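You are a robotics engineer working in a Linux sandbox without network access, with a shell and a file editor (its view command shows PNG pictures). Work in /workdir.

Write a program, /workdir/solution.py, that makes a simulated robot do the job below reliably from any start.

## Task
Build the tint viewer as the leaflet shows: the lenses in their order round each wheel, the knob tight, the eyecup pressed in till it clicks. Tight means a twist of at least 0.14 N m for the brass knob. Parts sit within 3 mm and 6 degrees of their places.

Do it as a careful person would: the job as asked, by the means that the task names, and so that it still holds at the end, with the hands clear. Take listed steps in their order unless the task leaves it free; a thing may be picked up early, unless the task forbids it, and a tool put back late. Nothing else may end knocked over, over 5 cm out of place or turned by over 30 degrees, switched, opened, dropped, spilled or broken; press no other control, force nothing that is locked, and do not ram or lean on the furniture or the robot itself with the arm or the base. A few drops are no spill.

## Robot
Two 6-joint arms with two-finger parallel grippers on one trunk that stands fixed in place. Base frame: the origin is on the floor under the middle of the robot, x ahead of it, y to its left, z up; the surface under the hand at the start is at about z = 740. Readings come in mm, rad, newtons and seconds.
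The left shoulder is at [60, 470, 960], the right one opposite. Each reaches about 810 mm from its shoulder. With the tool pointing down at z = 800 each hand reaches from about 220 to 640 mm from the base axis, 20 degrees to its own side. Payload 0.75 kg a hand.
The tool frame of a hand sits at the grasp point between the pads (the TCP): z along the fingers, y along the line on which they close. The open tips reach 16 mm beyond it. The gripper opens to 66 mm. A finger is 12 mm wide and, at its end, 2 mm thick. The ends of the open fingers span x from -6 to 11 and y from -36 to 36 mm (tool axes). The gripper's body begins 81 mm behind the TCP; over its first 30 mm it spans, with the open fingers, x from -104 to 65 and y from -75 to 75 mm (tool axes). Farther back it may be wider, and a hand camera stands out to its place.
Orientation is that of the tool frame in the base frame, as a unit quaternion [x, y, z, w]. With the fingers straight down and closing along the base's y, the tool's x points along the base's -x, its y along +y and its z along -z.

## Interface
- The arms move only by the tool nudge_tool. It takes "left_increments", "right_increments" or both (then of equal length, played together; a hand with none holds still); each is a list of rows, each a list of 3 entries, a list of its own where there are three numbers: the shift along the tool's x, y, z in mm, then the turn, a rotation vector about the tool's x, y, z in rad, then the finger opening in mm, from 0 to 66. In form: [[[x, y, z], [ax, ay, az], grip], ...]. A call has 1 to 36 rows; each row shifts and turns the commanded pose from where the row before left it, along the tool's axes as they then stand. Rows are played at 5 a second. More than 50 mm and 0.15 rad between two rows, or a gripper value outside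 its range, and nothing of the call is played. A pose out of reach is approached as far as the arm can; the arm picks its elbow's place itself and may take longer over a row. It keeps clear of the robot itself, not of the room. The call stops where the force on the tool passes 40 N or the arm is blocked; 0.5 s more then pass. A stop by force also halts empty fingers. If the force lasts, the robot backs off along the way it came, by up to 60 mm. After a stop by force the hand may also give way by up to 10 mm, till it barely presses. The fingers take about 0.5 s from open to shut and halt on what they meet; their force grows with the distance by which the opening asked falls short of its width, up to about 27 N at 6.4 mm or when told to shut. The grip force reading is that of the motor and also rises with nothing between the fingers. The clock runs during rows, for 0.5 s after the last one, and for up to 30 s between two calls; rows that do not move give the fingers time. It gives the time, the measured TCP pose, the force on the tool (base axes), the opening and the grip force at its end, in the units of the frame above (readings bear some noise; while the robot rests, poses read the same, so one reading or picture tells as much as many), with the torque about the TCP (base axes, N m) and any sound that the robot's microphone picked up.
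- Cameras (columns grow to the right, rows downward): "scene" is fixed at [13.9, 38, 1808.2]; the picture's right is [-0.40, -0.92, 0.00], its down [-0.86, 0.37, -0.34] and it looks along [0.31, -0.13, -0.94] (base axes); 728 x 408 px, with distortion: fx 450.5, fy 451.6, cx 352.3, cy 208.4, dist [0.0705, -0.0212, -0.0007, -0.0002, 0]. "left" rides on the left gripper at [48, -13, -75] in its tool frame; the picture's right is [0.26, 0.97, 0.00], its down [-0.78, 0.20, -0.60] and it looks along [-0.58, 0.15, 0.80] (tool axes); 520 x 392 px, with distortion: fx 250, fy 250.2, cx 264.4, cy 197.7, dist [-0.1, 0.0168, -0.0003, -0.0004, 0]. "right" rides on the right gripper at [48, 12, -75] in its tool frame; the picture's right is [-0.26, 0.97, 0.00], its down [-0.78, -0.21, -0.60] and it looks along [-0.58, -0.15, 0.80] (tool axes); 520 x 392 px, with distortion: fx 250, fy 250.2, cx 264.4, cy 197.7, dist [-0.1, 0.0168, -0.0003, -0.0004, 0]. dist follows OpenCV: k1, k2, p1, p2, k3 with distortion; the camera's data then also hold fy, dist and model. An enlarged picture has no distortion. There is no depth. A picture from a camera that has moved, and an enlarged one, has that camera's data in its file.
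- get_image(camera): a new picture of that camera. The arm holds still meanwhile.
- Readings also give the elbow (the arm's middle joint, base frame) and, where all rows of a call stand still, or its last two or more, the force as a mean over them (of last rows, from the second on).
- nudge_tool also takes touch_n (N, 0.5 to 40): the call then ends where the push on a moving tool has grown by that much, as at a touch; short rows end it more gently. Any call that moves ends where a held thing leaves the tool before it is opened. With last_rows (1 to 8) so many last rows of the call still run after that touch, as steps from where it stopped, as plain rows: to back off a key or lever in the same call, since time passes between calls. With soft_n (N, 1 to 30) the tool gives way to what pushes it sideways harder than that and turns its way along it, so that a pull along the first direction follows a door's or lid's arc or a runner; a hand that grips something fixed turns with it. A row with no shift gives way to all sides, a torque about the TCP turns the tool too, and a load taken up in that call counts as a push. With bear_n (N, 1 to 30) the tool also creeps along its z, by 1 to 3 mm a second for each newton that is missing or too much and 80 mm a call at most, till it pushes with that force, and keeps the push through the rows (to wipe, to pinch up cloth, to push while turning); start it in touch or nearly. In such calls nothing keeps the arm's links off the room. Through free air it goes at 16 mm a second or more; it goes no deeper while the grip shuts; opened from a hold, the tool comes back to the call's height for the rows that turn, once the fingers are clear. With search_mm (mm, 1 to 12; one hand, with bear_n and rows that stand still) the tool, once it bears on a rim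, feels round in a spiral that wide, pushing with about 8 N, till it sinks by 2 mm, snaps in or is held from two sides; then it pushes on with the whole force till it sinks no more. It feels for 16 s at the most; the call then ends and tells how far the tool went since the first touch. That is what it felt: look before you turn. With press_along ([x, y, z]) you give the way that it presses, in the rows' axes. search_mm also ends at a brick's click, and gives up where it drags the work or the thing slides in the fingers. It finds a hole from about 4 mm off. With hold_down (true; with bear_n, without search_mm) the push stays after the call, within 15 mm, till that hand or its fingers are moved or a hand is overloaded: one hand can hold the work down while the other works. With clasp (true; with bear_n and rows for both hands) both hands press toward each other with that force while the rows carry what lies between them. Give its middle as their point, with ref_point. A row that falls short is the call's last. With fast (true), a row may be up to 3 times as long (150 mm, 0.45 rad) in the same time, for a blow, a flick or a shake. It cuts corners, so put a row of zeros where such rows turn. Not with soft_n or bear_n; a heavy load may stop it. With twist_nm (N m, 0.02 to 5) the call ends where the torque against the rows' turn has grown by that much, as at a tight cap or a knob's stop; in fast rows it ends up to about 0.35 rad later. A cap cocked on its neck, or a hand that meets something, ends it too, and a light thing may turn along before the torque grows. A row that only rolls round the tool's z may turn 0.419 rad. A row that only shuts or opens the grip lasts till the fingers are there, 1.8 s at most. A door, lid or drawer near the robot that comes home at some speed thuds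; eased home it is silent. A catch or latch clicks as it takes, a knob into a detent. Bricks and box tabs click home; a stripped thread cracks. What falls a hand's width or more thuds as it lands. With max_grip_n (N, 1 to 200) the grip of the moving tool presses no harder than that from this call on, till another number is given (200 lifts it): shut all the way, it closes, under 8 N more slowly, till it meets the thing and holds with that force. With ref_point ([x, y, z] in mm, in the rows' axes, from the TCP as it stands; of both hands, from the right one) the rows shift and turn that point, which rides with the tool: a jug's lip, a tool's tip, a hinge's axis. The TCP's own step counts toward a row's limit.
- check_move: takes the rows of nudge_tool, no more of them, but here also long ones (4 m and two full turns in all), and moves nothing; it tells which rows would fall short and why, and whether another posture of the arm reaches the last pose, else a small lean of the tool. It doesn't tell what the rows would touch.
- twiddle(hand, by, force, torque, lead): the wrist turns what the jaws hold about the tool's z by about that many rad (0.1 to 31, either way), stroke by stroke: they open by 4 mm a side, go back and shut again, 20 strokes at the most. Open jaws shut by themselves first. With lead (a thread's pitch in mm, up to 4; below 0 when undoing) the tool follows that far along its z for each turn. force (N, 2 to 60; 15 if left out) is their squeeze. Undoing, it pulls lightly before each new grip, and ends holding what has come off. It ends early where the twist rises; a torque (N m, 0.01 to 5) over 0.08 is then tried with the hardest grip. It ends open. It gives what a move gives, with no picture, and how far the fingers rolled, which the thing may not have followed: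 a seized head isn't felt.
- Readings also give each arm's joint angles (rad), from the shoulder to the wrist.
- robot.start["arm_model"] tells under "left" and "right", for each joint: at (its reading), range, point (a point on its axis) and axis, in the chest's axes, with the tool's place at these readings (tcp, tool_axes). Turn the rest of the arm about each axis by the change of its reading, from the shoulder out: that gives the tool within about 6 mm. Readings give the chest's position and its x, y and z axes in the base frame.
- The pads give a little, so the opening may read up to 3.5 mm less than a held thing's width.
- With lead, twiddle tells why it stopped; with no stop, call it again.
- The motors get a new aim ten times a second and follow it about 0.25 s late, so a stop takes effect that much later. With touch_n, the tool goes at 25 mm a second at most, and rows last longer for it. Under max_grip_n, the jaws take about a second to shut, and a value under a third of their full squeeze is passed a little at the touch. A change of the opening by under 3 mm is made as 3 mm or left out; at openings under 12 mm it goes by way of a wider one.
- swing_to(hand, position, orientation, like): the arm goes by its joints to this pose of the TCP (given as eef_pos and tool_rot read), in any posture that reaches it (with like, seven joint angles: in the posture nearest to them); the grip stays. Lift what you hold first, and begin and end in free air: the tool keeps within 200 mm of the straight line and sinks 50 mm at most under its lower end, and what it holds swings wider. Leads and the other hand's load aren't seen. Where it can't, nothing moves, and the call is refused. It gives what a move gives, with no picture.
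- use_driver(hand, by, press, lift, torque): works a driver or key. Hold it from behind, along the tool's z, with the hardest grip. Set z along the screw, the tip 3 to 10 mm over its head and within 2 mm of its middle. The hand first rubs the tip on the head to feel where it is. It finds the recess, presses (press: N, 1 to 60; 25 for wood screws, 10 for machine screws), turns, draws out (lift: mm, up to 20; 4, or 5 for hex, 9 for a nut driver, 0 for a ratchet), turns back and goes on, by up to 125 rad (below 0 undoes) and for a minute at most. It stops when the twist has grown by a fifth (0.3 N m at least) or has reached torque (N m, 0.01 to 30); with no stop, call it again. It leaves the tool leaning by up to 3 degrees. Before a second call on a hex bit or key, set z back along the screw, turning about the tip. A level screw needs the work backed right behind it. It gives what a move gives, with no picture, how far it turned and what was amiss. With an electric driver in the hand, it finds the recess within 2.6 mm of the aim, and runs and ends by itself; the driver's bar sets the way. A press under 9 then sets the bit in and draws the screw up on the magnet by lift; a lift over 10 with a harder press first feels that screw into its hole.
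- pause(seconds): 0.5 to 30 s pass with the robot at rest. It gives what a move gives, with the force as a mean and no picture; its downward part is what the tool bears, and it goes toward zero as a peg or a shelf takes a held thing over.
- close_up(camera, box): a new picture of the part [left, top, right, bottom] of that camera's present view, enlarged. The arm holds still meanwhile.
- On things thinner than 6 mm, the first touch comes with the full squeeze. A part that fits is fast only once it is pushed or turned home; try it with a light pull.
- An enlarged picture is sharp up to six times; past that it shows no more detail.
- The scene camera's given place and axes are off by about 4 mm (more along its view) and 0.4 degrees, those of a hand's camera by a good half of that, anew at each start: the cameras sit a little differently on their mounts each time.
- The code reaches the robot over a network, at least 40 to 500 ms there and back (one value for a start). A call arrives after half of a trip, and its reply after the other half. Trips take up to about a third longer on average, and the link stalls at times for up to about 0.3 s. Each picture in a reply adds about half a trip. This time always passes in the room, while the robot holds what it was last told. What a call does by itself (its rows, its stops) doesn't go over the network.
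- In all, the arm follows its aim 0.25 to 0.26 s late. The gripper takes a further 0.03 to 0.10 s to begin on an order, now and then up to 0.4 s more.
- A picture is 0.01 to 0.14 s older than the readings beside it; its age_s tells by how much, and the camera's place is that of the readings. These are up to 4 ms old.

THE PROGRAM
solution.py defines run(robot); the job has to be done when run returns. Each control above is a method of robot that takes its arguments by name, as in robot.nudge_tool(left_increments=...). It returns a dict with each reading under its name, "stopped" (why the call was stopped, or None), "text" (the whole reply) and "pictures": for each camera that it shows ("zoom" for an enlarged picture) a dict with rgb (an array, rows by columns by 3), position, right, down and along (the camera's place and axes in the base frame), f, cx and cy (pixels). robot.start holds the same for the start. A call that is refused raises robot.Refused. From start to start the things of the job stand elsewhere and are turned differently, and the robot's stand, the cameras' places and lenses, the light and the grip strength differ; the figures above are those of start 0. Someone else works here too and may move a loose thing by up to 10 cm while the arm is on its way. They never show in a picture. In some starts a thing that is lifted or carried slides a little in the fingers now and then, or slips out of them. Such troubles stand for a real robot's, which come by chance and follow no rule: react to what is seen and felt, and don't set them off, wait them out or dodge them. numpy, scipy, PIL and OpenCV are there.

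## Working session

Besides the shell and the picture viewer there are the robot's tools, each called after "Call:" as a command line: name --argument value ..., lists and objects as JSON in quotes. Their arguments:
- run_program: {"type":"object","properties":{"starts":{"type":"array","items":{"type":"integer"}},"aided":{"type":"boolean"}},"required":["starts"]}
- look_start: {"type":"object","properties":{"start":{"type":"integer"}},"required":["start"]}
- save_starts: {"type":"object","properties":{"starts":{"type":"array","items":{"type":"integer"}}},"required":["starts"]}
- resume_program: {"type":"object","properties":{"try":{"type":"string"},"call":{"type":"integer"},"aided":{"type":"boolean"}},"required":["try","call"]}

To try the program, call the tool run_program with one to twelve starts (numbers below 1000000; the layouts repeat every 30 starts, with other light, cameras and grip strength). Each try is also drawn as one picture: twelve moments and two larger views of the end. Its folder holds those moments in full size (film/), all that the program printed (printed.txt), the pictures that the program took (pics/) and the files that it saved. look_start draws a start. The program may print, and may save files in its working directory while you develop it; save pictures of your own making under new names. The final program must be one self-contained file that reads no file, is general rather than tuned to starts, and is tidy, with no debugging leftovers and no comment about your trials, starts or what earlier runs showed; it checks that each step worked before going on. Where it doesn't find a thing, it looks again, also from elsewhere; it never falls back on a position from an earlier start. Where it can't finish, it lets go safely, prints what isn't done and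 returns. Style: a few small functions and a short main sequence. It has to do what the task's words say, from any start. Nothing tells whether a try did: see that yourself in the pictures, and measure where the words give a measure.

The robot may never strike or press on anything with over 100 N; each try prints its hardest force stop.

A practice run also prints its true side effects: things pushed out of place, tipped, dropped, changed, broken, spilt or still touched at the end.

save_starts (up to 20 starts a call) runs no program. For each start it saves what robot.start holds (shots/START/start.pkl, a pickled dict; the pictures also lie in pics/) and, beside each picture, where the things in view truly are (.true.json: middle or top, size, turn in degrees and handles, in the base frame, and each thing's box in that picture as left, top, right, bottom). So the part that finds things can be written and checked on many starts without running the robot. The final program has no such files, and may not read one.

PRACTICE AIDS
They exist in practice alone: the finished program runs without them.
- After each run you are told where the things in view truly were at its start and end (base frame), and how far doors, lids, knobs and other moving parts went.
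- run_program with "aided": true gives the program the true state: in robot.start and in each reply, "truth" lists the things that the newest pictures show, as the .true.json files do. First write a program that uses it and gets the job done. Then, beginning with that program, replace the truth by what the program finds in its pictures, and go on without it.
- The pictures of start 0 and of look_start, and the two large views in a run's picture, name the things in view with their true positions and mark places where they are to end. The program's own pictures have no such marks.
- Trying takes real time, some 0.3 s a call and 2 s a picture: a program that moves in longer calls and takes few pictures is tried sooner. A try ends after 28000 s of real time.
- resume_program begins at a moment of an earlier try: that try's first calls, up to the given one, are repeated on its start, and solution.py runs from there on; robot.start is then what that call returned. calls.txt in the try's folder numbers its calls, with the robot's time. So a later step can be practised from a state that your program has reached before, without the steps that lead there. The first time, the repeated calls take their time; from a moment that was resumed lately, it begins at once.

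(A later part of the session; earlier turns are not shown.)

```bash
cd /workdir && cat src/e_calib.py src/f_bench.py
```

```text
# ---------------------------------------------------------------- calibration

TABLE, FLOOR, PLATE = 740.0, 745.0, 755.0       # heights of the table, the trays' floors and the base's top

AROUND = np.array([(0, 0), (-110, 0), (0, 110), (0, -110), (100, 0)])


class Calibration:
    """Fits both arms' errors to sightings of marks: parts that lie level at a known height."""

    def __init__(self, arms):
        self.arms, self.marks, self.sightings = arms, [], []
        self.finger_fit = dict.fromkeys(arms, 0.5)

    def add(self, arm, view, T, height, mark=None):
        """Takes in a sighting and gives its mark: a new one if there was none, or if the part must have been moved."""
        seen = (arm, arm.q, inv(view.pose) @ T)
        if mark is not None:
            self.sightings.append((*seen, mark))
            if self.adjust()[-1] < 15:
                return mark
            self.sightings.pop()
        self.marks.append(upright(*T[:2, 3], height, heading(T)))
        self.sightings.append((*seen, len(self.marks) - 1))
        self.adjust()
        return len(self.marks) - 1

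    def fingers(self, arm, view):
        """Places the camera relative to the fingers, by the best sighting of them so far."""
        if self.finger_fit[arm] > 0.93:
            return
        slack = np.array([4, 4, 4, 0.002, 0.002, 0.004])
        whole = View(view.picture, view.pose)
        T, quality = whole.locate(finger_edges(arm.gap), view.pose @ inv(arm.given_camera), 7, slack=slack)
        if quality > self.finger_fit[arm]:
            arm.camera, self.finger_fit[arm] = inv(T) @ view.pose, quality

    def adjust(self):
        """Fits errors and marks anew; gives by how many standard errors each sighting then misses."""
        n = len(ERRORS)
        arms, q, seen, mark = map(np.array, zip(*self.sightings))

        def marks(x):
            return np.array([stepped(T, np.r_[s[:2], 0, 0, 0, s[2] / 100])
                             for T, s in zip(self.marks, x[2 * n:].reshape(-1, 3))])

        def misses(x):
            cameras = np.zeros((len(q), 4, 4))
            for arm, errors in zip(self.arms, x[:2 * n].reshape(2, n) * ERRORS):
                cameras[arms == arm] = arm.pose(q[arms == arm], errors) @ arm.camera
            return difference(cameras @ seen, marks(x)[mark]) / (0.5, 0.5, 0.5, 0.002, 0.002, 0.002)

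        x = np.concatenate([arm.errors / ERRORS for arm in self.arms] + [np.zeros(3 * len(self.marks))])
        trust = np.ones((len(q), 1))
        for tolerance in (8, 4, 4):
            x = least_squares(lambda x: np.r_[(misses(x) * trust).ravel(), x[:2 * n], x[2 * n:] / 100], x, max_nfev=6).x
            miss = norm(misses(x), axis=1)
            trust = 1 / np.hypot(1, miss[:, None] / tolerance)
        for arm, errors in zip(self.arms, x[:2 * n].reshape(2, n) * ERRORS):
            arm.errors = errors
        self.marks = list(marks(x))
        return miss


def reachable(arm, make_pose, lean=0.0):
    """The pose that make_pose gives for the least lean, from this one on, at which the arm is not stretched out."""
    for lean in np.arange(lean, 0.75, 0.05):
        if arm.stretch(make_pose(lean)) < 580:
            break
    return make_pose(lean)


def find_mark(arm, calibration, shape, height, spots):
    """Looks at one spot after the other until the part shows; the arm may not be calibrated yet."""
    for spot in spots:
        point = np.array([*spot, height])
        arm.go(reachable(arm, lambda lean: arm.vantage(point, 380, arm.bearing(point), lean), -0.1))
        view = arm.look()
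        calibration.fingers(arm, view)
        T, quality = view.spot(shape, frame(point), 150)
        if quality > 0.45:
            return calibration.add(arm, view, T, height)
    raise Unfinished("a wheel or the base is nowhere to be seen")


def circle_mark(arm, calibration, shape, mark, views):
    """Sights a mark from several (distance, turn, lean), and follows it if someone moves it."""
    for distance, turn, lean in views:
        known = calibration.marks[mark]
        point = moved(known, (20 if shape is BASE else 0, 0, 0))
        T = reachable(arm, lambda lean: arm.vantage(point, distance, arm.bearing(point) + turn, lean), lean)
        if arm.joints(T) is not None:
            arm.go(T)
            view = arm.look()
            calibration.fingers(arm, view)
            T, quality = view.locate(shape, known, 30, (-0.06, 0, 0.06), FREE)
            if quality > 0.45:
                mark = calibration.add(arm, view, T, known[2, 3], mark)
            else:
                mark = find_mark(arm, calibration, shape, known[2, 3], point[:2] + AROUND)
    return mark


def calibrate(arms):
    """Calibrates both arms on the wheels and the base; gives the poses of the base and of the wheels."""
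    calibration, base, wheels = Calibration(arms), None, []
    for arm in arms:
        arm.go(parking(arm))
    for arm in arms:
        y = 310 * np.sign(arm.shoulder[1])
        wheel = find_mark(arm, calibration, WHEEL, FLOOR, (520, y) + AROUND)
        views = [(290, 1.3, 0), (230, 0.4, 0.35), (230, -0.4, -0.2), (290, -1.3, 0)]
        wheels.append(circle_mark(arm, calibration, WHEEL, wheel, views))
        if base is None:
            base = find_mark(arm, calibration, BASE, PLATE, calibration.marks[wheel][:2, 3] - (60, y) + AROUND)
        base = circle_mark(arm, calibration, BASE, base, [(300, 0.5, 0), (260, -0.5, 0.3)])
        arm.go(parking(arm))
    return calibration, calibration.marks[base], [calibration.marks[k] for k in wheels]


def parking(arm):
    return hand_pose((290, 0.85 * arm.shoulder[1], 960), 0)


# ---------------------------------------------------------------- what is where

STOCK = {WHEEL: (2, FLOOR), BRIDGE: (1, FLOOR + 10), EYECUP: (1, FLOOR),       # how many there are, and how high they lie
         LENS: (12, FLOOR), KNOB: (1, FLOOR), SPACER: (3, FLOOR + 6)}
COLOURS = {"green": (97, 183, 98), "brown": (153, 105, 76), "grey": (185, 177, 165), "red": (245, 86, 81),
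           "orange": (240, 159, 91), "yellow": (250, 245, 125), "pink": (253, 200, 222), "purple": (152, 99, 188),
           "black": (86, 80, 72), "blue": (82, 115, 205), "teal": (73, 200, 180), "cream": (238, 236, 220)}
CRUISE = 878.0                         # the height at which the fingers' ends pass over everything
COMPASS = polar(1, np.arange(120) * np.pi / 60)


class Part:
    """A thing that lies loose, or rides on a parent: another part or an arm."""

    def __init__(self, shape, T, colour=None, viewer=None):
        self.shape, self.local, self.parent = shape, T, None
        self.colour, self.viewer, self.name = colour, viewer, None

    def pose(self):
        return self.local if self.parent is None else self.parent.pose() @ self.local

    def put(self, T, parent=None):
        self.parent, self.local = parent, T if parent is None else inv(parent.pose()) @ T


def extent(shape, T):
    """How far a part's footprint reaches in each direction of the compass."""
    return (moved(T, shape.skin)[:, :2] @ COMPASS).max(0)


def apart(a, b):
    """The gap between two footprints."""
    return (-a - np.roll(b, len(b) // 2)).max(-1)


def raised(T, height):
    return frame((0, 0, height)) @ T


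def within_reach(arm, T):
    """T, drawn in toward the arm as far as its reach demands."""
    while arm.stretch(T) > 596:
        T = upright(*polar(-2, arm.bearing(moved(T, WRIST))), 0) @ T
    return T


def cruising(arm, T):
    """The pose above T at which the tool may travel."""
    return within_reach(arm, raised(T, max(0, CRUISE - moved(T, TIP)[2])))


class Bench:
    """The arms and all that is known about the things before them."""

    def __init__(self, arms):
        self.arms = arms
        self.calibration, base, wheels = calibrate(arms)
        self.base = self.top = Part(BASE, base)       # `top` is the big part that was fitted last
        self.stands, self.lost = [], None
        self.parts = [self.base] + [Part(WHEEL, T) for T in wheels]
        self.trays = [self.find_tray(arm, T) for arm, T in zip(arms, wheels)]

    def things(self, *but):
        return [(p.shape, p.pose()) for p in self.parts + self.stands if p not in but]

    def family(self, part):
        """A part and all that rides on it."""
        return [part] + [kin for p in self.parts if p.parent is part for kin in self.family(p)]

    def whole(self, part):
        return joined([(p.shape, inv(part.pose()) @ p.pose()) for p in self.family(part)])

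    def loose(self, shape):
        return [p for p in self.parts if p.shape is shape and not isinstance(p.parent, Part)]

    def held(self, arm):
        return next((p for p in self.parts if p.parent is arm), None)

    def nearest(self, point):
        return min(self.arms, key=lambda arm: norm(point[:2] - arm.shoulder[:2]))

    def forget(self, part):
        self.parts.remove(part)
        self.lost = part.pose()[:2, 3]

    def obstacles(self, part, T):
        """Points on all that stands near a pose and might be in the way of fingers that hold the part there."""
        own = part.shape.skin[part.shape.skin[:, 2] > 40]
        things = self.things(part) + [(TRAY, tray) for tray in self.trays]
        points = np.vstack([moved(T, own)] + [moved(pose, shape.skin) for shape, pose in things])
        return points[(norm(points[:, :2] - T[:2, 3], axis=1) < 220) & (points[:, 2] > T[2, 3] - 6)]

    def lowest(self, arm, part, T):
        """The lowest pose over T at which a held part and the hand stay well clear of everything."""
        points, own = self.obstacles(part, T @ part.local), moved(T @ part.local, part.shape.skin)
        under = points[norm(points[:, :2] - own[:, :2].mean(0), axis=1) < part.shape.radius + 12, 2]
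        T = raised(T, under.max(initial=FLOOR) + 14 - own[:, 2].min())
        while clearance(T, part.shape.width + 10, points) < 8:
            T = raised(T, 8)
        return T

    def low_way(self, arm, part, T):
        """Poses by which a held part gets to T no higher than need be, so that it would not fall far."""
        n = int(max(norm(difference(T, arm.pose())[:2]) / 60, 1)) + 1
        path = arm.pose(np.linspace(arm.q, arm.need(T), 3 * n + 1))
        heights = [self.lowest(arm, part, raised(P, -100))[2, 3] for P in path]
        way = [raised(P, max(heights[max(k - 3, 0):k + 4]) - P[2, 3]) for k, P in enumerate(path) if k % 3 == 0]
        return [within_reach(arm, P) for P in way]

    def travel(self, arm, T):
        """Takes one hand over everything to a pose, with the other one out of its way."""
        for other in self.arms:
            if other is not arm and norm(difference(other.pose(), parking(other))[:3]) > 40:
                other.go(cruising(other, other.pose()), parking(other))
        start, part, way = arm.pose(), self.held(arm), []
        if norm(difference(T, start)[:2]) > 20:
            way = self.low_way(arm, part, T) if part else [cruising(arm, start), cruising(arm, T)]
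            way = way[int(way[0][2, 3] < start[2, 3] + 8):len(way) - int(way[-1][2, 3] < T[2, 3] + 8)]
        arm.go(*way, T, pace=30 if part else 40, learn=0.3)

    def watch(self, arm, point, distance, facing=None, lean=0.15):
        facing, arm.opening = arm.bearing(point) if facing is None else facing, 66.0
        self.travel(arm, reachable(arm, lambda lean: arm.vantage(point, distance, facing, lean), lean))

    def find_tray(self, arm, wheel):
        guess = upright(*wheel[:2, 3] - (75, 49 * np.sign(arm.shoulder[1])), TABLE)
        for facing in (0, 0.7, -0.7):
            self.watch(arm, guess[:3, 3], 400, facing, -0.1)
            T, quality = arm.look().locate(TRAY, guess, 110, np.arange(-0.2, 0.21, 0.04), others=self.things())
            if quality > 0.45:
                return upright(*T[:2, 3], TABLE, heading(T))
        raise Unfinished("a tray is nowhere to be seen")

    def missing(self):
        return [shape for shape, (count, _) in STOCK.items() if sum(p.shape is shape for p in self.parts) < count]

    def is_new(self, T):
        return all(norm(difference(T, other)[:3]) > 14 for _, other in self.things())

    def sight(self, arm, part):
        """Measures a part that is about where it should be, and tells whether it is."""
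        T, shape, others = part.pose(), part.shape, self.things(*self.family(part))
        view = arm.look(moved(T, shape.face.mean(0)), shape.radius + 12)
        if part is self.top:
            T, quality = view.locate(self.whole(part), T, 12, (-0.06, 0, 0.06), UPRIGHT, others)
        else:
            T, quality = view.measure(shape, T, 12, others=others)
        if quality > 0.5:
            self.follow(T) if part is self.top else part.put(T)
        return quality > 0.5

    def follow(self, T):
        """Moves the whole assembly to where its top part was seen."""
        was = self.top.pose()
        self.base.put(frame(T[:3, 3] - was[:3, 3]) @ self.base.pose())
        self.top.put(upright(*T[:3, 3], heading(T)), self.top.parent)

    def find_post(self, arm):
        """Measures how the base is turned under the wheels."""
        base, top = self.base.pose(), self.top.pose()
        T, quality = arm.look().locate(BASE, base, 3, np.arange(-0.2, 0.21, 0.025), UPRIGHT, self.things(self.base))
        if quality > 0.5:
            self.base.put(upright(*base[:3, 3], heading(T)))
            self.top.put(top, self.top.parent)

    def find_work(self, arm):
        """Finds the assembly with an empty hand, also if someone has moved it."""
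        point = self.top.pose()[:3, 3]
        for shift in [None, *AROUND]:
            if shift is not None:
                self.watch(arm, point + (*shift, 0), 400, lean=0.0)
                T, quality = arm.look().spot(self.whole(self.base), self.base.pose(), 130)
                if quality < 0.4:
                    continue
                self.base.put(upright(*T[:2, 3], PLATE, heading(T)))
            self.watch(arm, self.top.pose()[:3, 3], 270, lean=0.0)
            if self.sight(arm, self.top):
                return self.top.shape is WHEEL and self.find_post(arm)
        raise Unfinished("the base is nowhere to be seen")

    def inspect(self, arm, shape, guess):
        """Takes a close, slanting look at what may be a part, and notes it if it is one."""
        point = moved(guess, shape.face.mean(0))
        self.watch(arm, point, 240)
        view = arm.look(point, shape.radius + 14)
        T, quality = view.measure(shape, guess, 12, (0, np.pi) if shape is BRIDGE else (0,), self.things())
        if quality > 0.66 and self.is_new(T):
            self.parts.append(Part(shape, T, view.colour(shape, T), arm))

    def scan(self, arm, point, facing):
        """Searches one wide picture for the parts that are missing."""
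        self.watch(arm, np.r_[point, FLOOR], 370, facing, 0.0)
        view = arm.look()
        for shape in self.missing():
            view.ignore(self.things() + [(TRAY, T) for T in self.trays])
            count, height = STOCK[shape]
            guesses = view.search(shape, upright(*point, height), 240, shape.yaws, spacing=4, count=count + 2)
            for T, quality in sorted((view.fit(shape, T) for T in guesses), key=lambda fit: -fit[1]):
                if quality > 0.5 and self.is_new(T) and shape in self.missing():
                    self.inspect(arm, shape, T)

    def survey(self):
        """Looks from one place after the other until all parts are known, first where one was lost."""
        views = [] if self.lost is None else [(self.lost, turn) for turn in (0, 1, -1)]
        for x, y, turn in ((-20, 0, 0), (0, -100, 0.5), (-60, 80, -0.6), (-60, -190, 0), (60, 0, 1), (60, -190, -0.6)):
            views += [(T[:2, 3] + (x, y * s), turn * s) for T, s in zip(self.trays, (1, -1))]
        for point, turn in views:
            if not self.missing():
                return
            arm = self.nearest(point)
            self.scan(arm, point, arm.bearing(point) + turn)
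        if self.missing():
            raise Unfinished("a part is nowhere to be seen")

    def name_lenses(self):
        """Gives each lens the name of its colour, allowing for the two cameras' casts."""
        lenses, names = [p for p in self.parts if p.shape is LENS], np.array(list(COLOURS))
        miss = np.array([p.colour for p in lenses])[:, None] - np.log(np.array(list(COLOURS.values())) + 8)
        named = np.array([names == p.name for p in lenses])
        for _ in range(3):
            rows, columns = linear_sum_assignment((miss ** 2).sum(2) - 99 * named)
            for same in ([p.viewer is arm for p in lenses] for arm in self.arms):
                miss[same] -= np.median(miss[rows, columns][same], 0) if sum(same) > 2 else 0
        for lens, name in zip(lenses, names[columns]):
            lens.name = name

    def find(self, shape, name=None):
        """A loose part of this kind: the one in a hand, else the one nearest to the base."""
        self.survey()
        self.name_lenses()
        parts = [p for p in self.loose(shape) if p.name == name]
        return min(parts, key=lambda p: (p.parent is None, norm(difference(p.pose(), self.base.pose())[:3])))
```

```bash
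cd /workdir && cat src/g_plan.py src/h_handle.py src/i_main.py
```

```text
# ---------------------------------------------------------------- planning

LEANS = (0, 0.07, 0.14, 0.21, 0.3, 0.4, 0.5, 0.6, 0.7, 0.8)
STOPOVER = 3.0                         # the cost of setting a part down on the way, in the units of `efforts`


class Seat(Part):
    """A place for a part, on a parent or on the bench, and how deep the part slides down to it."""

    def __init__(self, parent, local, depth=0.0):
        self.parent, self.local, self.depth = parent, local, depth


def turns(shape):
    """The turns about its own axis that a part may have in the fingers."""
    return np.array([upright(0, 0, 0, yaw) for yaw in np.arange(0, 2 * np.pi, np.pi if shape is BRIDGE else np.pi / 12)])


def grips(shape):
    """The ways to hold a part, as tool poses in its frame: a row for each place and lean, a column for each turn."""
    places = (0, -36, 36) if shape is BRIDGE else (-TIP[0],) if shape is KNOB else (0,)
    return np.array([turns(shape) @ hand_pose((x, 0, shape.hold + 5 * np.sin(lean)), 0, lean)
                     for x in places for lean in LEANS])


def efforts(bench, part, T, holds, rise):
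    """For each arm and hold, how awkward it is to hold the part at T and up to `rise` above it."""
    points, tools = bench.obstacles(part, T), T @ holds
    wrists, tips = (tools[..., :3, :3] @ v + tools[..., :3, 3] for v in (WRIST, TIP))
    lean, facing = np.arccos(-tools[..., 2, 2].clip(-1, 1)), np.arctan2(-tools[..., 0, 1], tools[..., 1, 1])
    costs = []
    for arm in bench.arms:
        out = wrists - arm.shoulder
        stretch = np.maximum(norm(out, axis=-1), norm(out + (0, 0, rise), axis=-1))
        roll = abs(wrapped(facing - np.arctan2(out[..., 1], out[..., 0])))
        cost = 3 * lean + 10 * lean ** 2 + 0.4 * roll + np.maximum(stretch - 560, 0) / 30 + norm(tips - T[:3, 3], axis=-1) / 30
        costs.append(np.where((stretch < 588) & (norm(out, axis=-1) > 220) & (roll < 2.7), cost, np.inf))
    costs = np.array(costs)
    for row, column in zip(*np.nonzero(np.isfinite(costs).any(0))):
        room = clearance(tools[row, column], part.shape.width + 12, points)
        costs[:, row, column] += max(5 - room, 0) ** 2 / 4
    return costs


def leg(shape, taking, leaving):
    """The cheapest way from one place to another in one grip: its cost, and (arm, row, column there, column here)."""
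    n = taking.shape[-1]
    alike = (np.arange(n)[:, None] - np.arange(n)) * shape.repeat % n == 0
    total = np.where(alike, taking[..., None] + leaving[..., None, :], np.inf)
    choice = np.unravel_index(total.argmin(), total.shape)
    return total[choice], choice


def free_spots(bench, part):
    """Seats on the table and in the trays where a part can be set down."""
    taken = [extent(*thing) for thing in bench.things(part)]
    trays = np.array([extent(TRAY, T) for T in bench.trays])
    front = min(T[0, 3] for T in bench.trays) - 165
    yaws = np.arange(0, 2 * np.pi, np.pi / 4) if part.shape is BRIDGE else [0.0]
    for x, y, yaw in itertools.product(front + np.arange(35, 260, 35), np.arange(-350, 351, 35), yaws):
        own = extent(part.shape, upright(x, y, 0, yaw))
        if min(apart(own, other) for other in taken) > 12:
            if (trays - own).min(1).max() > 14:
                yield Seat(None, upright(x, y, FLOOR, yaw))
            elif (trays.max(0) - own).min() > 0 and min(apart(own, tray) for tray in trays) > 8:
                yield Seat(None, upright(x, y, TABLE, yaw))


def route(bench, part, seat):
    """How a part best gets on toward its seat: the arm, its hold, and where it goes next, turned for that hold."""
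    def arriving(holds):
        costs = efforts(bench, part, seat.pose(), holds, seat.depth + 20)
        return np.where(abs(holds[..., 0, 2]) + abs(holds[..., 1, 2]) > 0.06, np.inf, costs) if part.shape is KNOB else costs

    shape = part.shape
    holds = fresh = grips(shape)
    if part.parent in bench.arms:
        holds = (turns(shape) @ inv(part.local))[None]
        taking = np.full((2, *holds.shape[:2]), np.inf)
        taking[bench.arms.index(part.parent), 0, 0] = 0
    else:
        taking = efforts(bench, part, part.pose(), holds, 55)
    best, choice, stop = *leg(shape, taking, arriving(holds)), seat
    if best > 7:
        onward = arriving(fresh)
        for spot in free_spots(bench, part):
            there = efforts(bench, part, spot.pose(), fresh, 55)
            cost, first = leg(shape, taking, there if holds is fresh else efforts(bench, part, spot.pose(), holds, 55))
            cost += STOPOVER + leg(shape, there, onward)[0]
            if cost < best:
                best, choice, stop = cost, first, spot
    if best > 60:
        raise Mishap("neither arm can get it to its place")
    arm, row, start, end = choice
    turn = holds[row, end] @ inv(holds[row, start])
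    return bench.arms[arm], holds[row, start], Seat(stop.parent, stop.local @ turn, stop.depth)


def work_place(bench):
    """The shift along the table that brings the base best within both arms' reach."""
    T = bench.base.pose()
    shifts = np.array(list(itertools.product(np.arange(-200, 41, 5.0), np.arange(-130, 131, 5.0))))
    own, along = extent(BASE, T), shifts @ COMPASS
    trays = [extent(TRAY, tray) for tray in bench.trays]
    allowed = (np.maximum(*trays) - own - along).min(1) > min(-15, (np.maximum(*trays) - own).min() - 1)
    for other in trays + [extent(*thing) for thing in bench.things(bench.base)]:
        allowed &= apart(own + np.maximum(along, 0), other) > min(10, apart(own, other) - 1)
    near, far = np.sort([norm(T[:2, 3] + shifts - arm.shoulder[:2], axis=1) for arm in bench.arms], 0)
    cost = np.maximum(far, 560) + 3 * np.maximum(near - 550, 0) + 0.2 * norm(shifts, axis=1)
    return shifts[np.where(allowed, cost, np.inf).argmin()]


# ---------------------------------------------------------------- handling

STUD = 80.0                            # the height of the axle's end over the base
TIGHT = 0.14                           # N m


def grasp(bench, arm, part, hold):
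    """Shuts the fingers on a part, after a look from above and one more from the place itself."""
    def look():
        if not bench.sight(arm, part):
            if part is not bench.top:
                bench.forget(part)
            raise Mishap("it is not where it was")

    arm.opening = min(part.shape.width + 14, 66.0)
    bench.travel(arm, raised(part.pose() @ hold, 55 if part.shape is not BASE else 80))
    look()
    T = part.pose() @ hold
    arm.glide(raised(T, 10))
    arm.glide(T, 6)
    arm.trim(T, 0.8)
    look()
    if norm(difference(part.pose() @ hold, arm.pose())[:3]) > 4:
        raise Mishap("the fingers did not get round it")
    arm.grip(0)
    if abs(arm.gap + 1 - part.shape.width) > 3:
        raise Mishap("the fingers did not get hold of it")
    part.put(part.pose(), arm)


def withdraw(bench, arm):
    """Straight up: with care as long as the fingers, or what they hold, are among other things."""
    start, base = arm.pose(), bench.base.pose()[:3, 3]
    part, rise = bench.held(arm), 16
    if part and norm((part.pose()[:3, 3] - base)[:2]) < (70 if part.shape is BRIDGE else 10):
        rise = max(base[2] + STUD + 6 - part.pose()[2, 3], rise)
    if moved(start, TIP)[2] < CRUISE - 15:
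        arm.glide(within_reach(arm, raised(start, rise)))
        if not part:
            arm.go(within_reach(arm, raised(start, 50)))


def check_hold(arm, part):
    """Measures how the part sits in the fingers, where it may have slid or swung; tells whether it shows there."""
    view, fits = arm.look(moved(part.pose(), part.shape.face.mean(0)), part.shape.radius + 14), []
    for swing in sorted(np.arange(-10, 11) * min(0.12, 4 / part.shape.radius), key=abs):
        guess = arm.pose() @ frame(TIP, (0, swing, 0)) @ frame(-TIP) @ part.local
        fits.append(view.measure(part.shape, guess, 9))
        if fits[-1][1] > 0.68:
            break
    T, quality = max(fits, key=lambda fit: fit[1])
    if quality > 0.5:
        part.put(T, arm)
    return quality > 0.5


def lower(arm, T, depth):
    """Brings the tool down to T from `depth` above it, and wriggles it wherever the part catches."""
    height = depth + 3
    arm.glide(raised(T, height))
    arm.trim(raised(T, height))
    while height > -1.5:
        height = max(height - (6 if height > depth - 18 else 15), -1.5)
        arm.go(raised(T, height), pace=10, learn=0.3)
        for radius in (1.5, 2.5, 3.5, None):
            if arm.pose()[2, 3] - T[2, 3] < max(height, 0) + 2.7:
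                break
            if radius is None:
                raise Mishap("it does not go down")
            circle = [stepped(T, np.r_[polar(radius, a), height - radius, 0, 0, 0.006 * radius * np.sin(2 * a)])
                      for a in np.arange(0, 7, 0.9)]
            arm.go(*circle, raised(T, height), pace=10, learn=0)


def release(bench, arm, part, parent):
    arm.grip(min(part.shape.width + 9, 66))
    part.put(part.pose(), parent)
    withdraw(bench, arm)


def check_seated(bench, arm, part, seat):
    part.put(seat.pose())
    if not bench.sight(arm, part):
        bench.forget(part)
        raise Mishap("it does not show in its place")
    T = part.pose()
    miss = difference(T, seat.pose())
    if seat.parent is not None:
        if norm(miss[:2]) > 4 or abs(miss[2]) > 3 or tilt(T) > 0.09:
            raise Mishap("it is not seated")
        turn = heading(T) - heading(seat.pose()) if part.shape is WHEEL else 0
        part.put(seat.pose() @ upright(0, 0, 0, turn), seat.parent)


def put_aside(bench, arm, part):
    """Sets a held part down gently on the handiest free spot, however it may sit in the fingers."""
    holds = (turns(part.shape) @ inv(part.local))[None]
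    choices = [(efforts(bench, part, spot.pose(), holds, 55)[bench.arms.index(arm), 0], spot.pose())
               for spot in free_spots(bench, part)]
    costs, T = min(choices, key=lambda choice: choice[0].min())
    bench.travel(arm, raised(T @ holds[0, costs.argmin()], 40))
    arm.glide(T @ holds[0, costs.argmin()], 8)
    release(bench, arm, part, None)
    bench.forget(part)


def approach(bench, arm, part, seat):
    """Brings a held part over its seat and measures both; gives the tool's pose that would seat it."""
    def hover():
        bench.travel(arm, raised(seat.pose() @ inv(part.local), seat.depth + 16))

    hover()
    if not check_hold(arm, part):
        put_aside(bench, arm, part)
        raise Mishap("it does not show in the fingers")
    if seat.parent and not bench.sight(arm, bench.top):
        bench.find_work(bench.arms[1 - bench.arms.index(arm)])
        hover()
        bench.sight(arm, bench.top)
    if efforts(bench, part, seat.pose(), inv(part.local)[None, None], 0)[bench.arms.index(arm)] > 30:
        raise Mishap("it sits awry in the fingers")
    return seat.pose() @ inv(part.local)


def deliver(bench, part, seat):
    """Takes a part to its seat, by way of stopovers if no single grip does for both ends."""
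    for _ in range(4):
        arm, hold, stop = route(bench, part, seat)
        if part.parent is None:
            grasp(bench, arm, part, hold)
            if part.shape is SPACER and not any(norm(difference(part.pose(), s.pose())[:2]) < 14 for s in bench.stands):
                bench.stands.append(Part(SPACER, raised(part.pose(), -3)))
            withdraw(bench, arm)
        T = approach(bench, arm, part, stop)
        lower(arm, T, stop.depth)
        release(bench, arm, part, None)
        check_seated(bench, arm, part, stop)
        if stop.parent:
            return part
    raise Mishap("it does not get any nearer")


def best_hold(bench, part, holds, *poses):
    """The arm and the hold that suit these poses of a part best."""
    costs = sum(efforts(bench, part, T, holds, 80 if part.shape is BASE else 40) for T in poses)
    index, row, column = np.unravel_index(costs.argmin(), costs.shape)
    return bench.arms[index], holds[row, column]


def hover_over_work(bench, part, holds, opening):
    """Brings the best suited hand over a part of the assembly; gives its arm and its hold."""
    arm, hold = best_hold(bench, part, holds, part.pose())
    arm.opening = opening
    bench.travel(arm, raised(part.pose() @ hold, 35))
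    if not bench.sight(arm, bench.top):
        bench.find_work(arm)
        raise Mishap("the base has moved")
    return arm, hold


def tighten(arm):
    """Turns on in small steps with the hardest grip; tells whether the twist is safely over the one asked for."""
    arm.grip(0)
    twists = [0.0] * 3
    while len(twists) < 10 and np.mean(twists[-3:]) < TIGHT + 0.1:
        arm.roll(arm.rolled() + 0.05)
        twists.append(arm.twist)
    return np.mean(twists[-3:]) > TIGHT + 0.03


def screw_home(bench, knob):
    """Runs the knob down its thread stroke by stroke, and tightens it."""
    arm, hold = hover_over_work(bench, knob, grips(KNOB)[:1], 42.0)
    for _ in range(12):
        arm.roll(-2.6)
        if not bench.sight(arm, knob):
            raise Mishap("it does not show on the axle")
        T = upright(*knob.pose()[:3, 3], heading(arm.pose() @ inv(hold))) @ hold
        arm.glide(T)
        arm.trim(T, 0.8, 2)
        arm.grip(0, 18)
        tight = arm.roll(2.5, 0.25, twist_nm=0.08) and tighten(arm)
        arm.grip(42)
        if tight:
            withdraw(bench, arm)
            return check_seated(bench, arm, knob, Seat(bench.top, upright(-54, 0, 6)))
    raise Mishap("it does not get tight")


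def press_home(bench, cup):
    """Presses on the eyecup's rim with the fingers' ends, harder and harder until it clicks."""
    if any(arm.clicked for arm in bench.arms):
        return
    arm, hold = hover_over_work(bench, cup, (turns(EYECUP) @ hand_pose((0, 0, 28), 0))[None], 33.0)
    T = cup.pose() @ hold
    arm.glide(raised(T, 5))
    arm.trim(raised(T, 5))
    arm.go(raised(T, -2), pace=10, learn=0)
    q = arm.q
    for force in (6, 11, 16, 20, 24, 27, 30, 33, 36):
        clicked = arm.clicked
        arm.push(q, force)
        if clicked or arm.force[2] > 35:
            break
    arm.push(arm.q, 0)
    withdraw(bench, arm)
    if not arm.clicked:
        raise Mishap("it does not click")


def slide(bench, goal):
    """Moves the assembly's top part to the goal without lifting it."""
    part, parent, holds = bench.top, bench.top.parent, grips(bench.top.shape)
    step = inv(part.pose()) @ goal
    if part.shape is BASE:                        # the jaws push it squarely, so that it cannot slide out of them
        holds = holds[:, abs(holds[0, :, :2, 1] @ step[:2, 3]) > 0.8 * norm(step[:2, 3])]
    arm, hold = best_hold(bench, part, holds, part.pose(), goal)
    grasp(bench, arm, part, hold)
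    bias = arm.bias.copy()
    try:
        arm.glide(part.pose() @ step @ inv(part.local))
    finally:
        arm.bias = bias
        arm.go(arm.pose(), pace=10, learn=0)
        release(bench, arm, part, parent)


def recover(bench):
    """After a mishap: notes what has left the fingers, and takes the hands up."""
    for arm in bench.arms:
        part = bench.held(arm)
        if part is not None and abs(arm.gap + 1 - part.shape.width) > 4:
            bench.forget(part)
        if bench.held(arm) is None and arm.opening == 0:
            arm.grip(min(arm.gap + 10, 66))
        arm.bias[:] = 0
        withdraw(bench, arm)


# ---------------------------------------------------------------- the job

# The leaflet's order, anticlockwise from above, beginning at the post.
LOWER = ("green", "brown", "grey", "red", "orange", "yellow")
UPPER = ("pink", "purple", "black", "blue", "teal", "cream")


def persist(bench, what, step, *arguments):
    """Does a step, and tries it again after a mishap."""
    trouble = None
    for _ in range(7):
        try:
            if trouble is not None:
                recover(bench)
            return step(bench, *arguments)
        except Mishap as mishap:
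            trouble = mishap
            print(f"{what}: {mishap}")
    raise Unfinished(f"{what}: {trouble}")


def draw_base_near(bench):
    for attempt in range(3):
        bench.find_work(bench.nearest(bench.base.pose()[:, 3]))
        shift = work_place(bench)
        if norm(shift) < 20 or attempt == 2:
            break
        slide(bench, upright(*shift, 0) @ bench.base.pose())
    mark = len(bench.calibration.marks)
    bench.calibration.marks.append(upright(*bench.base.pose()[:2, 3], PLATE, heading(bench.base.pose())))
    for arm in bench.arms:
        bench.travel(arm, cruising(arm, arm.pose()))
        mark = circle_mark(arm, bench.calibration, BASE, mark, [(250, 0.6, 0), (250, -0.6, 0.2)])
    bench.base.put(bench.calibration.marks[mark])


def fit(bench, shape, seat, name=None):
    part = deliver(bench, bench.find(shape, name), seat)
    if shape in (WHEEL, BRIDGE):
        bench.top = part
    return part


def align_wheel(bench):
    """Turns the top wheel until its first lens is in line with the post."""
    wheel = bench.top
    for _ in range(4):
        bench.find_work(bench.nearest(wheel.pose()[:, 3]))
        if abs(heading(wheel.local)) < 0.04:
            return
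        slide(bench, wheel.pose() @ upright(0, 0, 0, -heading(wheel.local)))
    raise Mishap("it does not stay in line")


def on_axle(bench, height, x=0.0):
    return Seat(bench.base, upright(x, 0, height), STUD - height)


def build_deck(bench, height, colours):
    """A spacer, a wheel, and the wheel's lenses."""
    persist(bench, "spacer", fit, SPACER, on_axle(bench, height))
    wheel = persist(bench, "wheel", fit, WHEEL, on_axle(bench, height + 8))
    for colour, place in zip(colours, SEATS):
        persist(bench, colour + " lens", fit, LENS, Seat(wheel, upright(*place, 0), 6), colour)
    persist(bench, "wheel", align_wheel)


def build(bench):
    persist(bench, "parts", Bench.survey)
    persist(bench, "base", draw_base_near)
    build_deck(bench, 1, LOWER)
    build_deck(bench, 27, UPPER)
    persist(bench, "spacer", fit, SPACER, on_axle(bench, 53))
    bridge = persist(bench, "bridge", fit, BRIDGE, on_axle(bench, 61, 54))
    knob = persist(bench, "knob", fit, KNOB, Seat(bridge, upright(-54, 0, 13.5), 6))
    persist(bench, "tightening the knob", screw_home, knob)
    for arm in bench.arms:
        arm.clicked = False
    cup = persist(bench, "eyecup", fit, EYECUP, Seat(bridge, upright(0, 0, 2), 5))
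    persist(bench, "pressing the eyecup in", press_home, cup)


def clear_hands(arms, bench):
    """Sets down what a hand still holds, and takes both hands away."""
    for arm in arms:
        try:
            if bench and bench.held(arm):
                put_aside(bench, arm, bench.held(arm))
        except Mishap as mishap:
            print(f"setting a part down: {mishap}")
        try:
            arm.grip(min(arm.gap + 10, 66))
            arm.glide(cruising(arm, arm.pose()), 30)
            arm.go(parking(arm))
        except Mishap as mishap:
            print(f"clearing the hands: {mishap}")


def run(robot):
    arms, bench = [Arm(robot, side) for side in ("left", "right")], None
    try:
        bench = Bench(arms)
        build(bench)
        print("The tint viewer is built.")
    except (Mishap, Unfinished) as trouble:
        print(f"The tint viewer is not finished, from this step on: {trouble}")
    clear_hands(arms, bench)
```

```bash
cd /workdir && cat dev/hook.py dev/ed.py dev/build.py dev/embed.py dev/show.py dev/load.py; cat /tmp/b.py | head -60
```

```text
# ---- development logging
import pickle, time, traceback, sys
np.set_printoptions(suppress=True, precision=2, linewidth=200)
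LOG=[]
class Spy:
    def __init__(s,r): s.r=r; s.start=r.start; s.Refused=r.Refused; s.n=0; s.t=0; s.last=r.start
    def __getattr__(s,k):
        f=getattr(s.r,k)
        def g(**a):
            r=f(**a); s.n+=1; s.t=r.get('t',s.t)
            if 't' in r: s.last=r
            if r.get('truth'): s.truth=r['truth']
            if r.get('stopped'): dbg('  STOP',k,r['stopped'])
            if k!='close_up':
                for l in r.get('text','').splitlines():
                    if l.strip() and not l.startswith(('t:','left','right','chest')): dbg('  TEXT',l[:300],[x for x in r if not x.startswith(('left','right','chest')) and x not in('t','text','stopped','pictures')])
            LOG.append(dict(kind='call',n=s.n,name=k,args={x:(len(y) if 'incre' in x else y) for x,y in a.items()},r={x:y for x,y in r.items() if x!='pictures'}))
            return r
        return g
_vi=View.__init__
def _vinit(s,picture,pose,blockers=()):
    _vi(s,picture,pose,blockers); s.rec=dict(kind='view',n=SPY.n,pic=picture,pose=pose,blockers=blockers,fits=[],tag=''); LOG.append(s.rec)
View.__init__=_vinit
_vf=View.fit
def _vfit(s,shape,guess,*a,**k):
    T,q=_vf(s,shape,guess,*a,**k); name=[n for n,v in globals().items() if v is shape]
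    others=k.get('others',a[1] if len(a)>1 else ())
    P,_=s.edges(shape,T,others); P=P[s.shows(P)] if len(P) else P
    s.rec['fits'].append(dict(name=name[0] if name else '?',guess=guess,T=T,q=q,px=s.pixels(P).astype(np.float32))); return T,q
View.fit=_vfit
_print=print
DBG=open('dbg.txt','w')
def dbg(*a): _print(f'[{SPY.n} {SPY.t:.0f}s]',*a,file=DBG,flush=True)
def print(*a,**k): dbg('!!',*a);_print(f'[{SPY.n}]',*a,**k)
def nm(sh): return [n for n,v in globals().items() if v is sh][0]
def deg(a): return round(float(np.degrees(a)),1)
def wrap(name,after=None,before=None,owner=None):
    f=getattr(owner,name) if owner else globals().get(name)
    if f is None: return
    def g(*a,**k):
        c=before(*a,**k) if before else None
        r=f(*a,**k)
        if after: after(r,c,*a,**k)
        return r
    setattr(owner,name,g) if owner else globals().__setitem__(name,g)
def facing(T): return round(deg(np.arctan2(-T[0,1],T[1,1])))
def d6(A,B):
    d=difference(A,B);return f'{d[:3].round(1)} {np.degrees(d[3:]).round(1)}'
def lastq(): return round(float(max([f['q'] for f in [e for e in LOG if e['kind']=='view'][-1]['fits']]+[0])),2)
wrap('route',lambda r,c,b,p,s:dbg('route',r[0].side,'lean',round(float(np.arccos(-r[1][2,2].clip(-1,1))),2),'facing',facing(p.pose()@r[1]),facing(r[2].pose()@r[1]),'from',p.pose()[:3,3].round(),'to',r[2].pose()[:3,3].round(),'' if r[2].parent else 'STOPOVER'))
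wrap('sight',lambda r,c,b,a,p,*k:dbg('  sight',nm(p.shape),'NONE' if not r else d6(p.pose(),c),lastq()),lambda b,a,p:p.pose(),owner=Bench)
wrap('find_post',lambda r,c,b,a:dbg('  post',d6(b.base.pose(),c),lastq()),lambda b,a:b.base.pose(),owner=Bench)
def _pl(r,c,a,*k,**kw): LOG.append(dict(kind='play',n=SPY.n,side=a.side,aim=a.aim.copy(),q=a.q.copy(),pose=a.pose(),force=a.force,torque=np.array(r[a.side+'_torque']),J=a.rates(a.nominal,a.q)))
wrap('play',_pl,owner=Arm)
wrap('push',lambda r,c,a,q,f:dbg('  push',f,d6(a.pose(),a.pose(q)),a.force,((a.aim-a.q)*1000).round(),'gap',a.gap),owner=Arm)
wrap('roll',lambda r,c,a,g,*k,**kw:dbg('  roll %.2f'%a.rolled(),'twist',a.twist,'lag %.3f'%(a.aim-a.q)[5],difference(a.pose(),c)[:3],a.force,r or '') if g>c0[0] else None,lambda a,*k,**kw:(c0.__setitem__(0,a.rolled()),a.pose())[1],owner=Arm)
c0=[0]
wrap('check_hold',lambda r,c,a,p,*k:dbg('  hold',d6(p.pose(),c),lastq(),'gap',a.gap),lambda a,p,*k:p.pose())
wrap('trim',lambda r,c,a,T,*k,**kw:dbg('  trim',SPY.n-c,d6(a.pose(),T)),lambda *a,**k:SPY.n,owner=Arm)
wrap('grip',lambda r,c,a,o,*k:dbg('  grip',o,'gap',a.gap,d6(a.pose(),c)),lambda a,o,*k:a.pose(),owner=Arm)
LOW=[None]
def _lb(a,T,*k): LOW[0]=(T,[])
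def _la(r,c,a,T,*k): dbg('  lower',' '.join(LOW[0][1]),'|',d6(a.pose(),T));LOW[0]=None
wrap('lower',_la,_lb)
def _ga(r,c,a,*P,**k):
    if LOW[0]: d=difference(a.pose(),LOW[0][0]);LOW[0][1].append(('W' if len(P)>3 else '')+f'{P[-1][2,3]-LOW[0][0][2,3]:.0f}>{d[2]:.1f}({norm(d[:2]):.1f})')
wrap('go',_ga,owner=Arm)
def _rb(b):
    if LOW[0]: dbg('  lower failed',' '.join(LOW[0][1]));LOW[0]=None
wrap('recover',None,_rb)
wrap('inspect',lambda r,c,b,a,sh,g:dbg('inspect',nm(sh),g[:3,3].round(),lastq(),'+' if len(b.parts)>c else ''),lambda b,*a:len(b.parts),owner=Bench)
wrap('work_place',lambda r,c,b:dbg('work_place',r,b.base.pose()[:3,3],deg(heading(b.base.pose()))))
wrap('adjust',lambda r,c,cal:dbg('adjust',r[-1].round(1),'max',r.max().round(1)),owner=Calibration)
STEP=[0];SKIP=[0];RESULTS=[]
_persist=globals().get('persist')
def persist(bench,what,*a):
    STEP[0]+=1
    if STEP[0]<=SKIP[0]: return RESULTS[STEP[0]-1]
    checkpoint(f'step {STEP[0]} {what}',(bench,RESULTS));RESULTS.append(_persist(bench,what,*a));return RESULTS[-1]
def resume(robot):
    bench,res=STATE();RESULTS[:]=res;SKIP[0]=len(res)
    for a in bench.arms:a.clicked=getattr(a,'clicked',False)
    build(bench);clear_hands(bench.arms,bench)
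_run=globals().get('run')
def run(robot):
    global SPY
    SPY=Spy(robot); SPY.truth=robot.start.get('truth'); LOG.append(dict(kind='start',start=dict(robot.start))); t0=time.time()
    try: (globals().get('test') or (resume if 'STATE' in globals() else _run))(SPY)
    except Exception: print(traceback.format_exc()[-900:])
    finally:
        pickle.dump(LOG,open('log.pkl','wb')); print('real %.0f s, cpu %.0f s'%(time.time()-t0,time.process_time()))
def checkpoint(tag,state):
    import copy
    class P(pickle.Pickler):
        def persistent_id(s,o):
            if o is SPY: return 'SPY'
            if isinstance(o,Shape):
                for n,v in globals().items():
                    if v is o: return 'G'+n
            if isinstance(o,type) and globals().get(o.__name__) is o and o.__module__==Arm.__module__: return 'G'+o.__name__
    with open(f'ck_{SPY.n}.pkl','wb') as f: P(f).dump(state)
    dbg('== checkpoint',tag)
def restore(b64,n):
    import base64,io,zlib
    class U(pickle.Unpickler):
        def persistent_load(s,i): return SPY if i=='SPY' else globals()[i[1:]]
    SPY.n=n
    return U(io.BytesIO(zlib.decompress(base64.b64decode(b64)))).load()
def sub(p,a,b,cnt=1):
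    p='/workdir/'+p;s=open(p).read();assert s.count(a)>=1,(p,a);open(p,'w').write(s.replace(a,b) if cnt==0 else s.replace(a,b,cnt))
def between(p,a,b,new):
    p='/workdir/'+p;s=open(p).read();i=s.index(a);j=s.index(b,i) if b else len(s);open(p,'w').write(s[:i]+new+s[j:])
A,B,C,D,E,F,G,H,I='src/a_geo.py src/b_shapes.py src/c_view.py src/d_arm.py src/e_calib.py src/f_bench.py src/g_plan.py src/h_handle.py src/i_main.py'.split();HOOK='dev/hook.py'
import sys,glob
src=''.join(open(f).read() for f in sorted(glob.glob('/workdir/src/*.py')))
extra=''.join('\n\n'+open(f).read() for f in sys.argv[1:])
compile(src+extra,'solution.py','exec')
open('/workdir/solution.py','w').write(src+extra)
print(len(src.splitlines()),'lines')
# python3 dev/embed.py runs/X n  -> /tmp/ck.py defines STATE()
import sys,base64,zlib
b=base64.b64encode(zlib.compress(open(f'{sys.argv[1]}/ck_{sys.argv[2]}.pkl','rb').read())).decode()
open('/tmp/ck.py','w').write(f'def STATE(): return restore("{b}",{sys.argv[2]})\n')
# python3 dev/show.py run "[view idx]" cols scale : views with their best fits drawn
import sys,pickle,cv2,numpy as np,glob
sys.path.insert(0,'/workdir/dev')
from sheet import sheet
run=sys.argv[1] if '/' in sys.argv[1] else sorted(glob.glob(f'runs/*{sys.argv[1]}') or glob.glob(f'runs/*{sys.argv[1]}*'))[-1]
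L=[e for e in pickle.load(open(run+'/log.pkl','rb')) if e['kind']=='view']
if len(sys.argv)<3:
    for i,e in enumerate(L):
        b={}
        for f in e['fits']: b[f['name']]=max(b.get(f['name'],0),round(float(f['q']),2))
        print(i,'call',e['n'],b)
    sys.exit()
a=sys.argv[2]
idx=[i for i,e in enumerate(L) if e['n'] in eval(a[1:])] if a[0]=='c' else [i for i in eval(a) if i<len(L)]
cols=int(sys.argv[3]) if len(sys.argv)>3 else 3;sc=float(sys.argv[4]) if len(sys.argv)>4 else 1;ims=[];lab=[]
for i in idx:
    e=L[i];P=e['pic'];im=np.ascontiguousarray(P['rgb'][:,:,::-1]);T=e['pose'];b={}
    if len(sys.argv)<6:
        for B in e['blockers']:
            v=(B-T[:3,3])@T[:3,:3];u=v[:,:2]/np.maximum(v[:,2:],1)*P['f']+[P['cx'],P['cy']];cv2.polylines(im,[cv2.convexHull(u.clip(-9999,9999).astype(np.int32))],True,(255,200,0))
        for f in e['fits']:
            k=(f['name'],tuple((f['T'][:2,3]/25).round()) if f['q']>.5 else 0)
            if k not in b or f['q']>=b[k]['q']:b[k]=f
        for k,f in b.items():
            if f['q']<=.5 and any(g['name']==f['name'] and g['q']>.5 for g in b.values()):continue
            for u in f['px']:cv2.circle(im,(int(u[0]*16),int(u[1]*16)),14,(0,0,255) if f['q']>.5 else (255,0,255),-1,16,4)
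    q={}
    for f in e['fits']:q[f['name'][:3]]=max(q.get(f['name'][:3],0),f['q'])
    ims.append(im[::-1,::-1]);lab.append(f"{i} c{e['n']} "+' '.join(f'{k}{v:.2f}' for k,v in q.items()))
sheet(ims,cols,'v/a.png',lab,sc);print(len(L))
import pickle,numpy as np,sys,cv2,glob
sys.path.insert(0,'/workdir/dev')
exec(''.join(open(f).read() for f in sorted(glob.glob('/workdir/src/*.py'))))
np.set_printoptions(suppress=True,precision=2,linewidth=200)
def rundir(run): return sorted(glob.glob(f'/workdir/runs/*{run}') or glob.glob(f'/workdir/runs/*{run}*'))[-1]
def log(run): return pickle.load(open(rundir(run)+'/log.pkl','rb'))
def views(run): return [e for e in log(run) if e['kind']=='view']
def view(e): return View(e['pic'],e['pose'],e['blockers'])
class Fake:
    def __init__(s,start): s.start=start
def state(run,n=None):
    d=rundir(run);f=sorted(glob.glob(d+'/ck_*.pkl'),key=lambda f:int(f.split('ck_')[1][:-4]))[0] if n is None else f'{d}/ck_{n}.pkl'
    class U(pickle.Unpickler):
        def persistent_load(s,i): return None if i=='SPY' else globals()[i[1:]]
    return U(open(f,'rb')).load()
exec(open('/workdir/dev/joint.py').read())
items=[]
for run in ('019_start3','020_start3','025_start3','024_start3','018_start1','018_start10','018_start13','018_start18'):
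    V=views(run)
    for i,e in enumerate(V):
        fs=[f for f in e['fits'] if (f['name']=='BRIDGE' or f['name']=='?' and abs(f['T'][2,3]-816)<4) and f['q']>.5]
        if fs and e['pic']['f']>200:
            f=max(fs,key=lambda f:f['q']);oth=[]
            if f['name']=='?':
                g=[g for g in V[i-1]['fits'] if g['name'] in('KNOB','EYECUP')]
                if g: g=max(g,key=lambda f:f['q']);oth=[(globals()[g['name']],g['T'])]
            items.append((view(e),f['T'],oth))
print(len(items))
def ccw(e,c):
    s=np.sign(np.cross(np.c_[e[:,:2]-c,0*e[:,0]],e[:,3:])[:,2]);e=e.copy();e[:,3:]*=s[:,None];return e
def make(p):
    x0,x1,h,c,zt,zb,r0,r1,r2,zh,zl,x0b,x1b,hb=p
    holes=[(-54,0,r0),(0,0,r1),(43,0,r2)]
    return Shape([outline(x0b,x1b,hb,zb,c)]+[arc(0,0,zl,r1)],BRIDGE.drums,[ccw(outline(x0,x1,h,zt,c),(0,0))]+[arc(x,y,zh,r)*(1,1,1,-1,-1,-1) for x,y,r in holes],repeat=1)
def score(sh,show=False):
    q=[v.fit(sh,T,FREE,o,reach=(3,2,2))[1] for v,T,o in items]
    if show:print(np.array(q))
    return np.mean(q)
print(score(BRIDGE,1))
p=np.array([-69.3,56.7,22.8,14,5.5,.45,5.45,17.3,4.4,5.6,.6,-69.3,56.7,22.8]);best_=score(make(p),1);print(best_)
for step in (.3,.15):
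  for k in range(len(p)):
    for s in (step,-step):
        ok=False
        while True:
            q=p.copy();q[k]+=s;sc=score(make(q))
            if sc>best_+.002:p,best_,ok=q,sc,True
            else:break
        if ok:break
  print(p,best_)
score(make(p),1)
```

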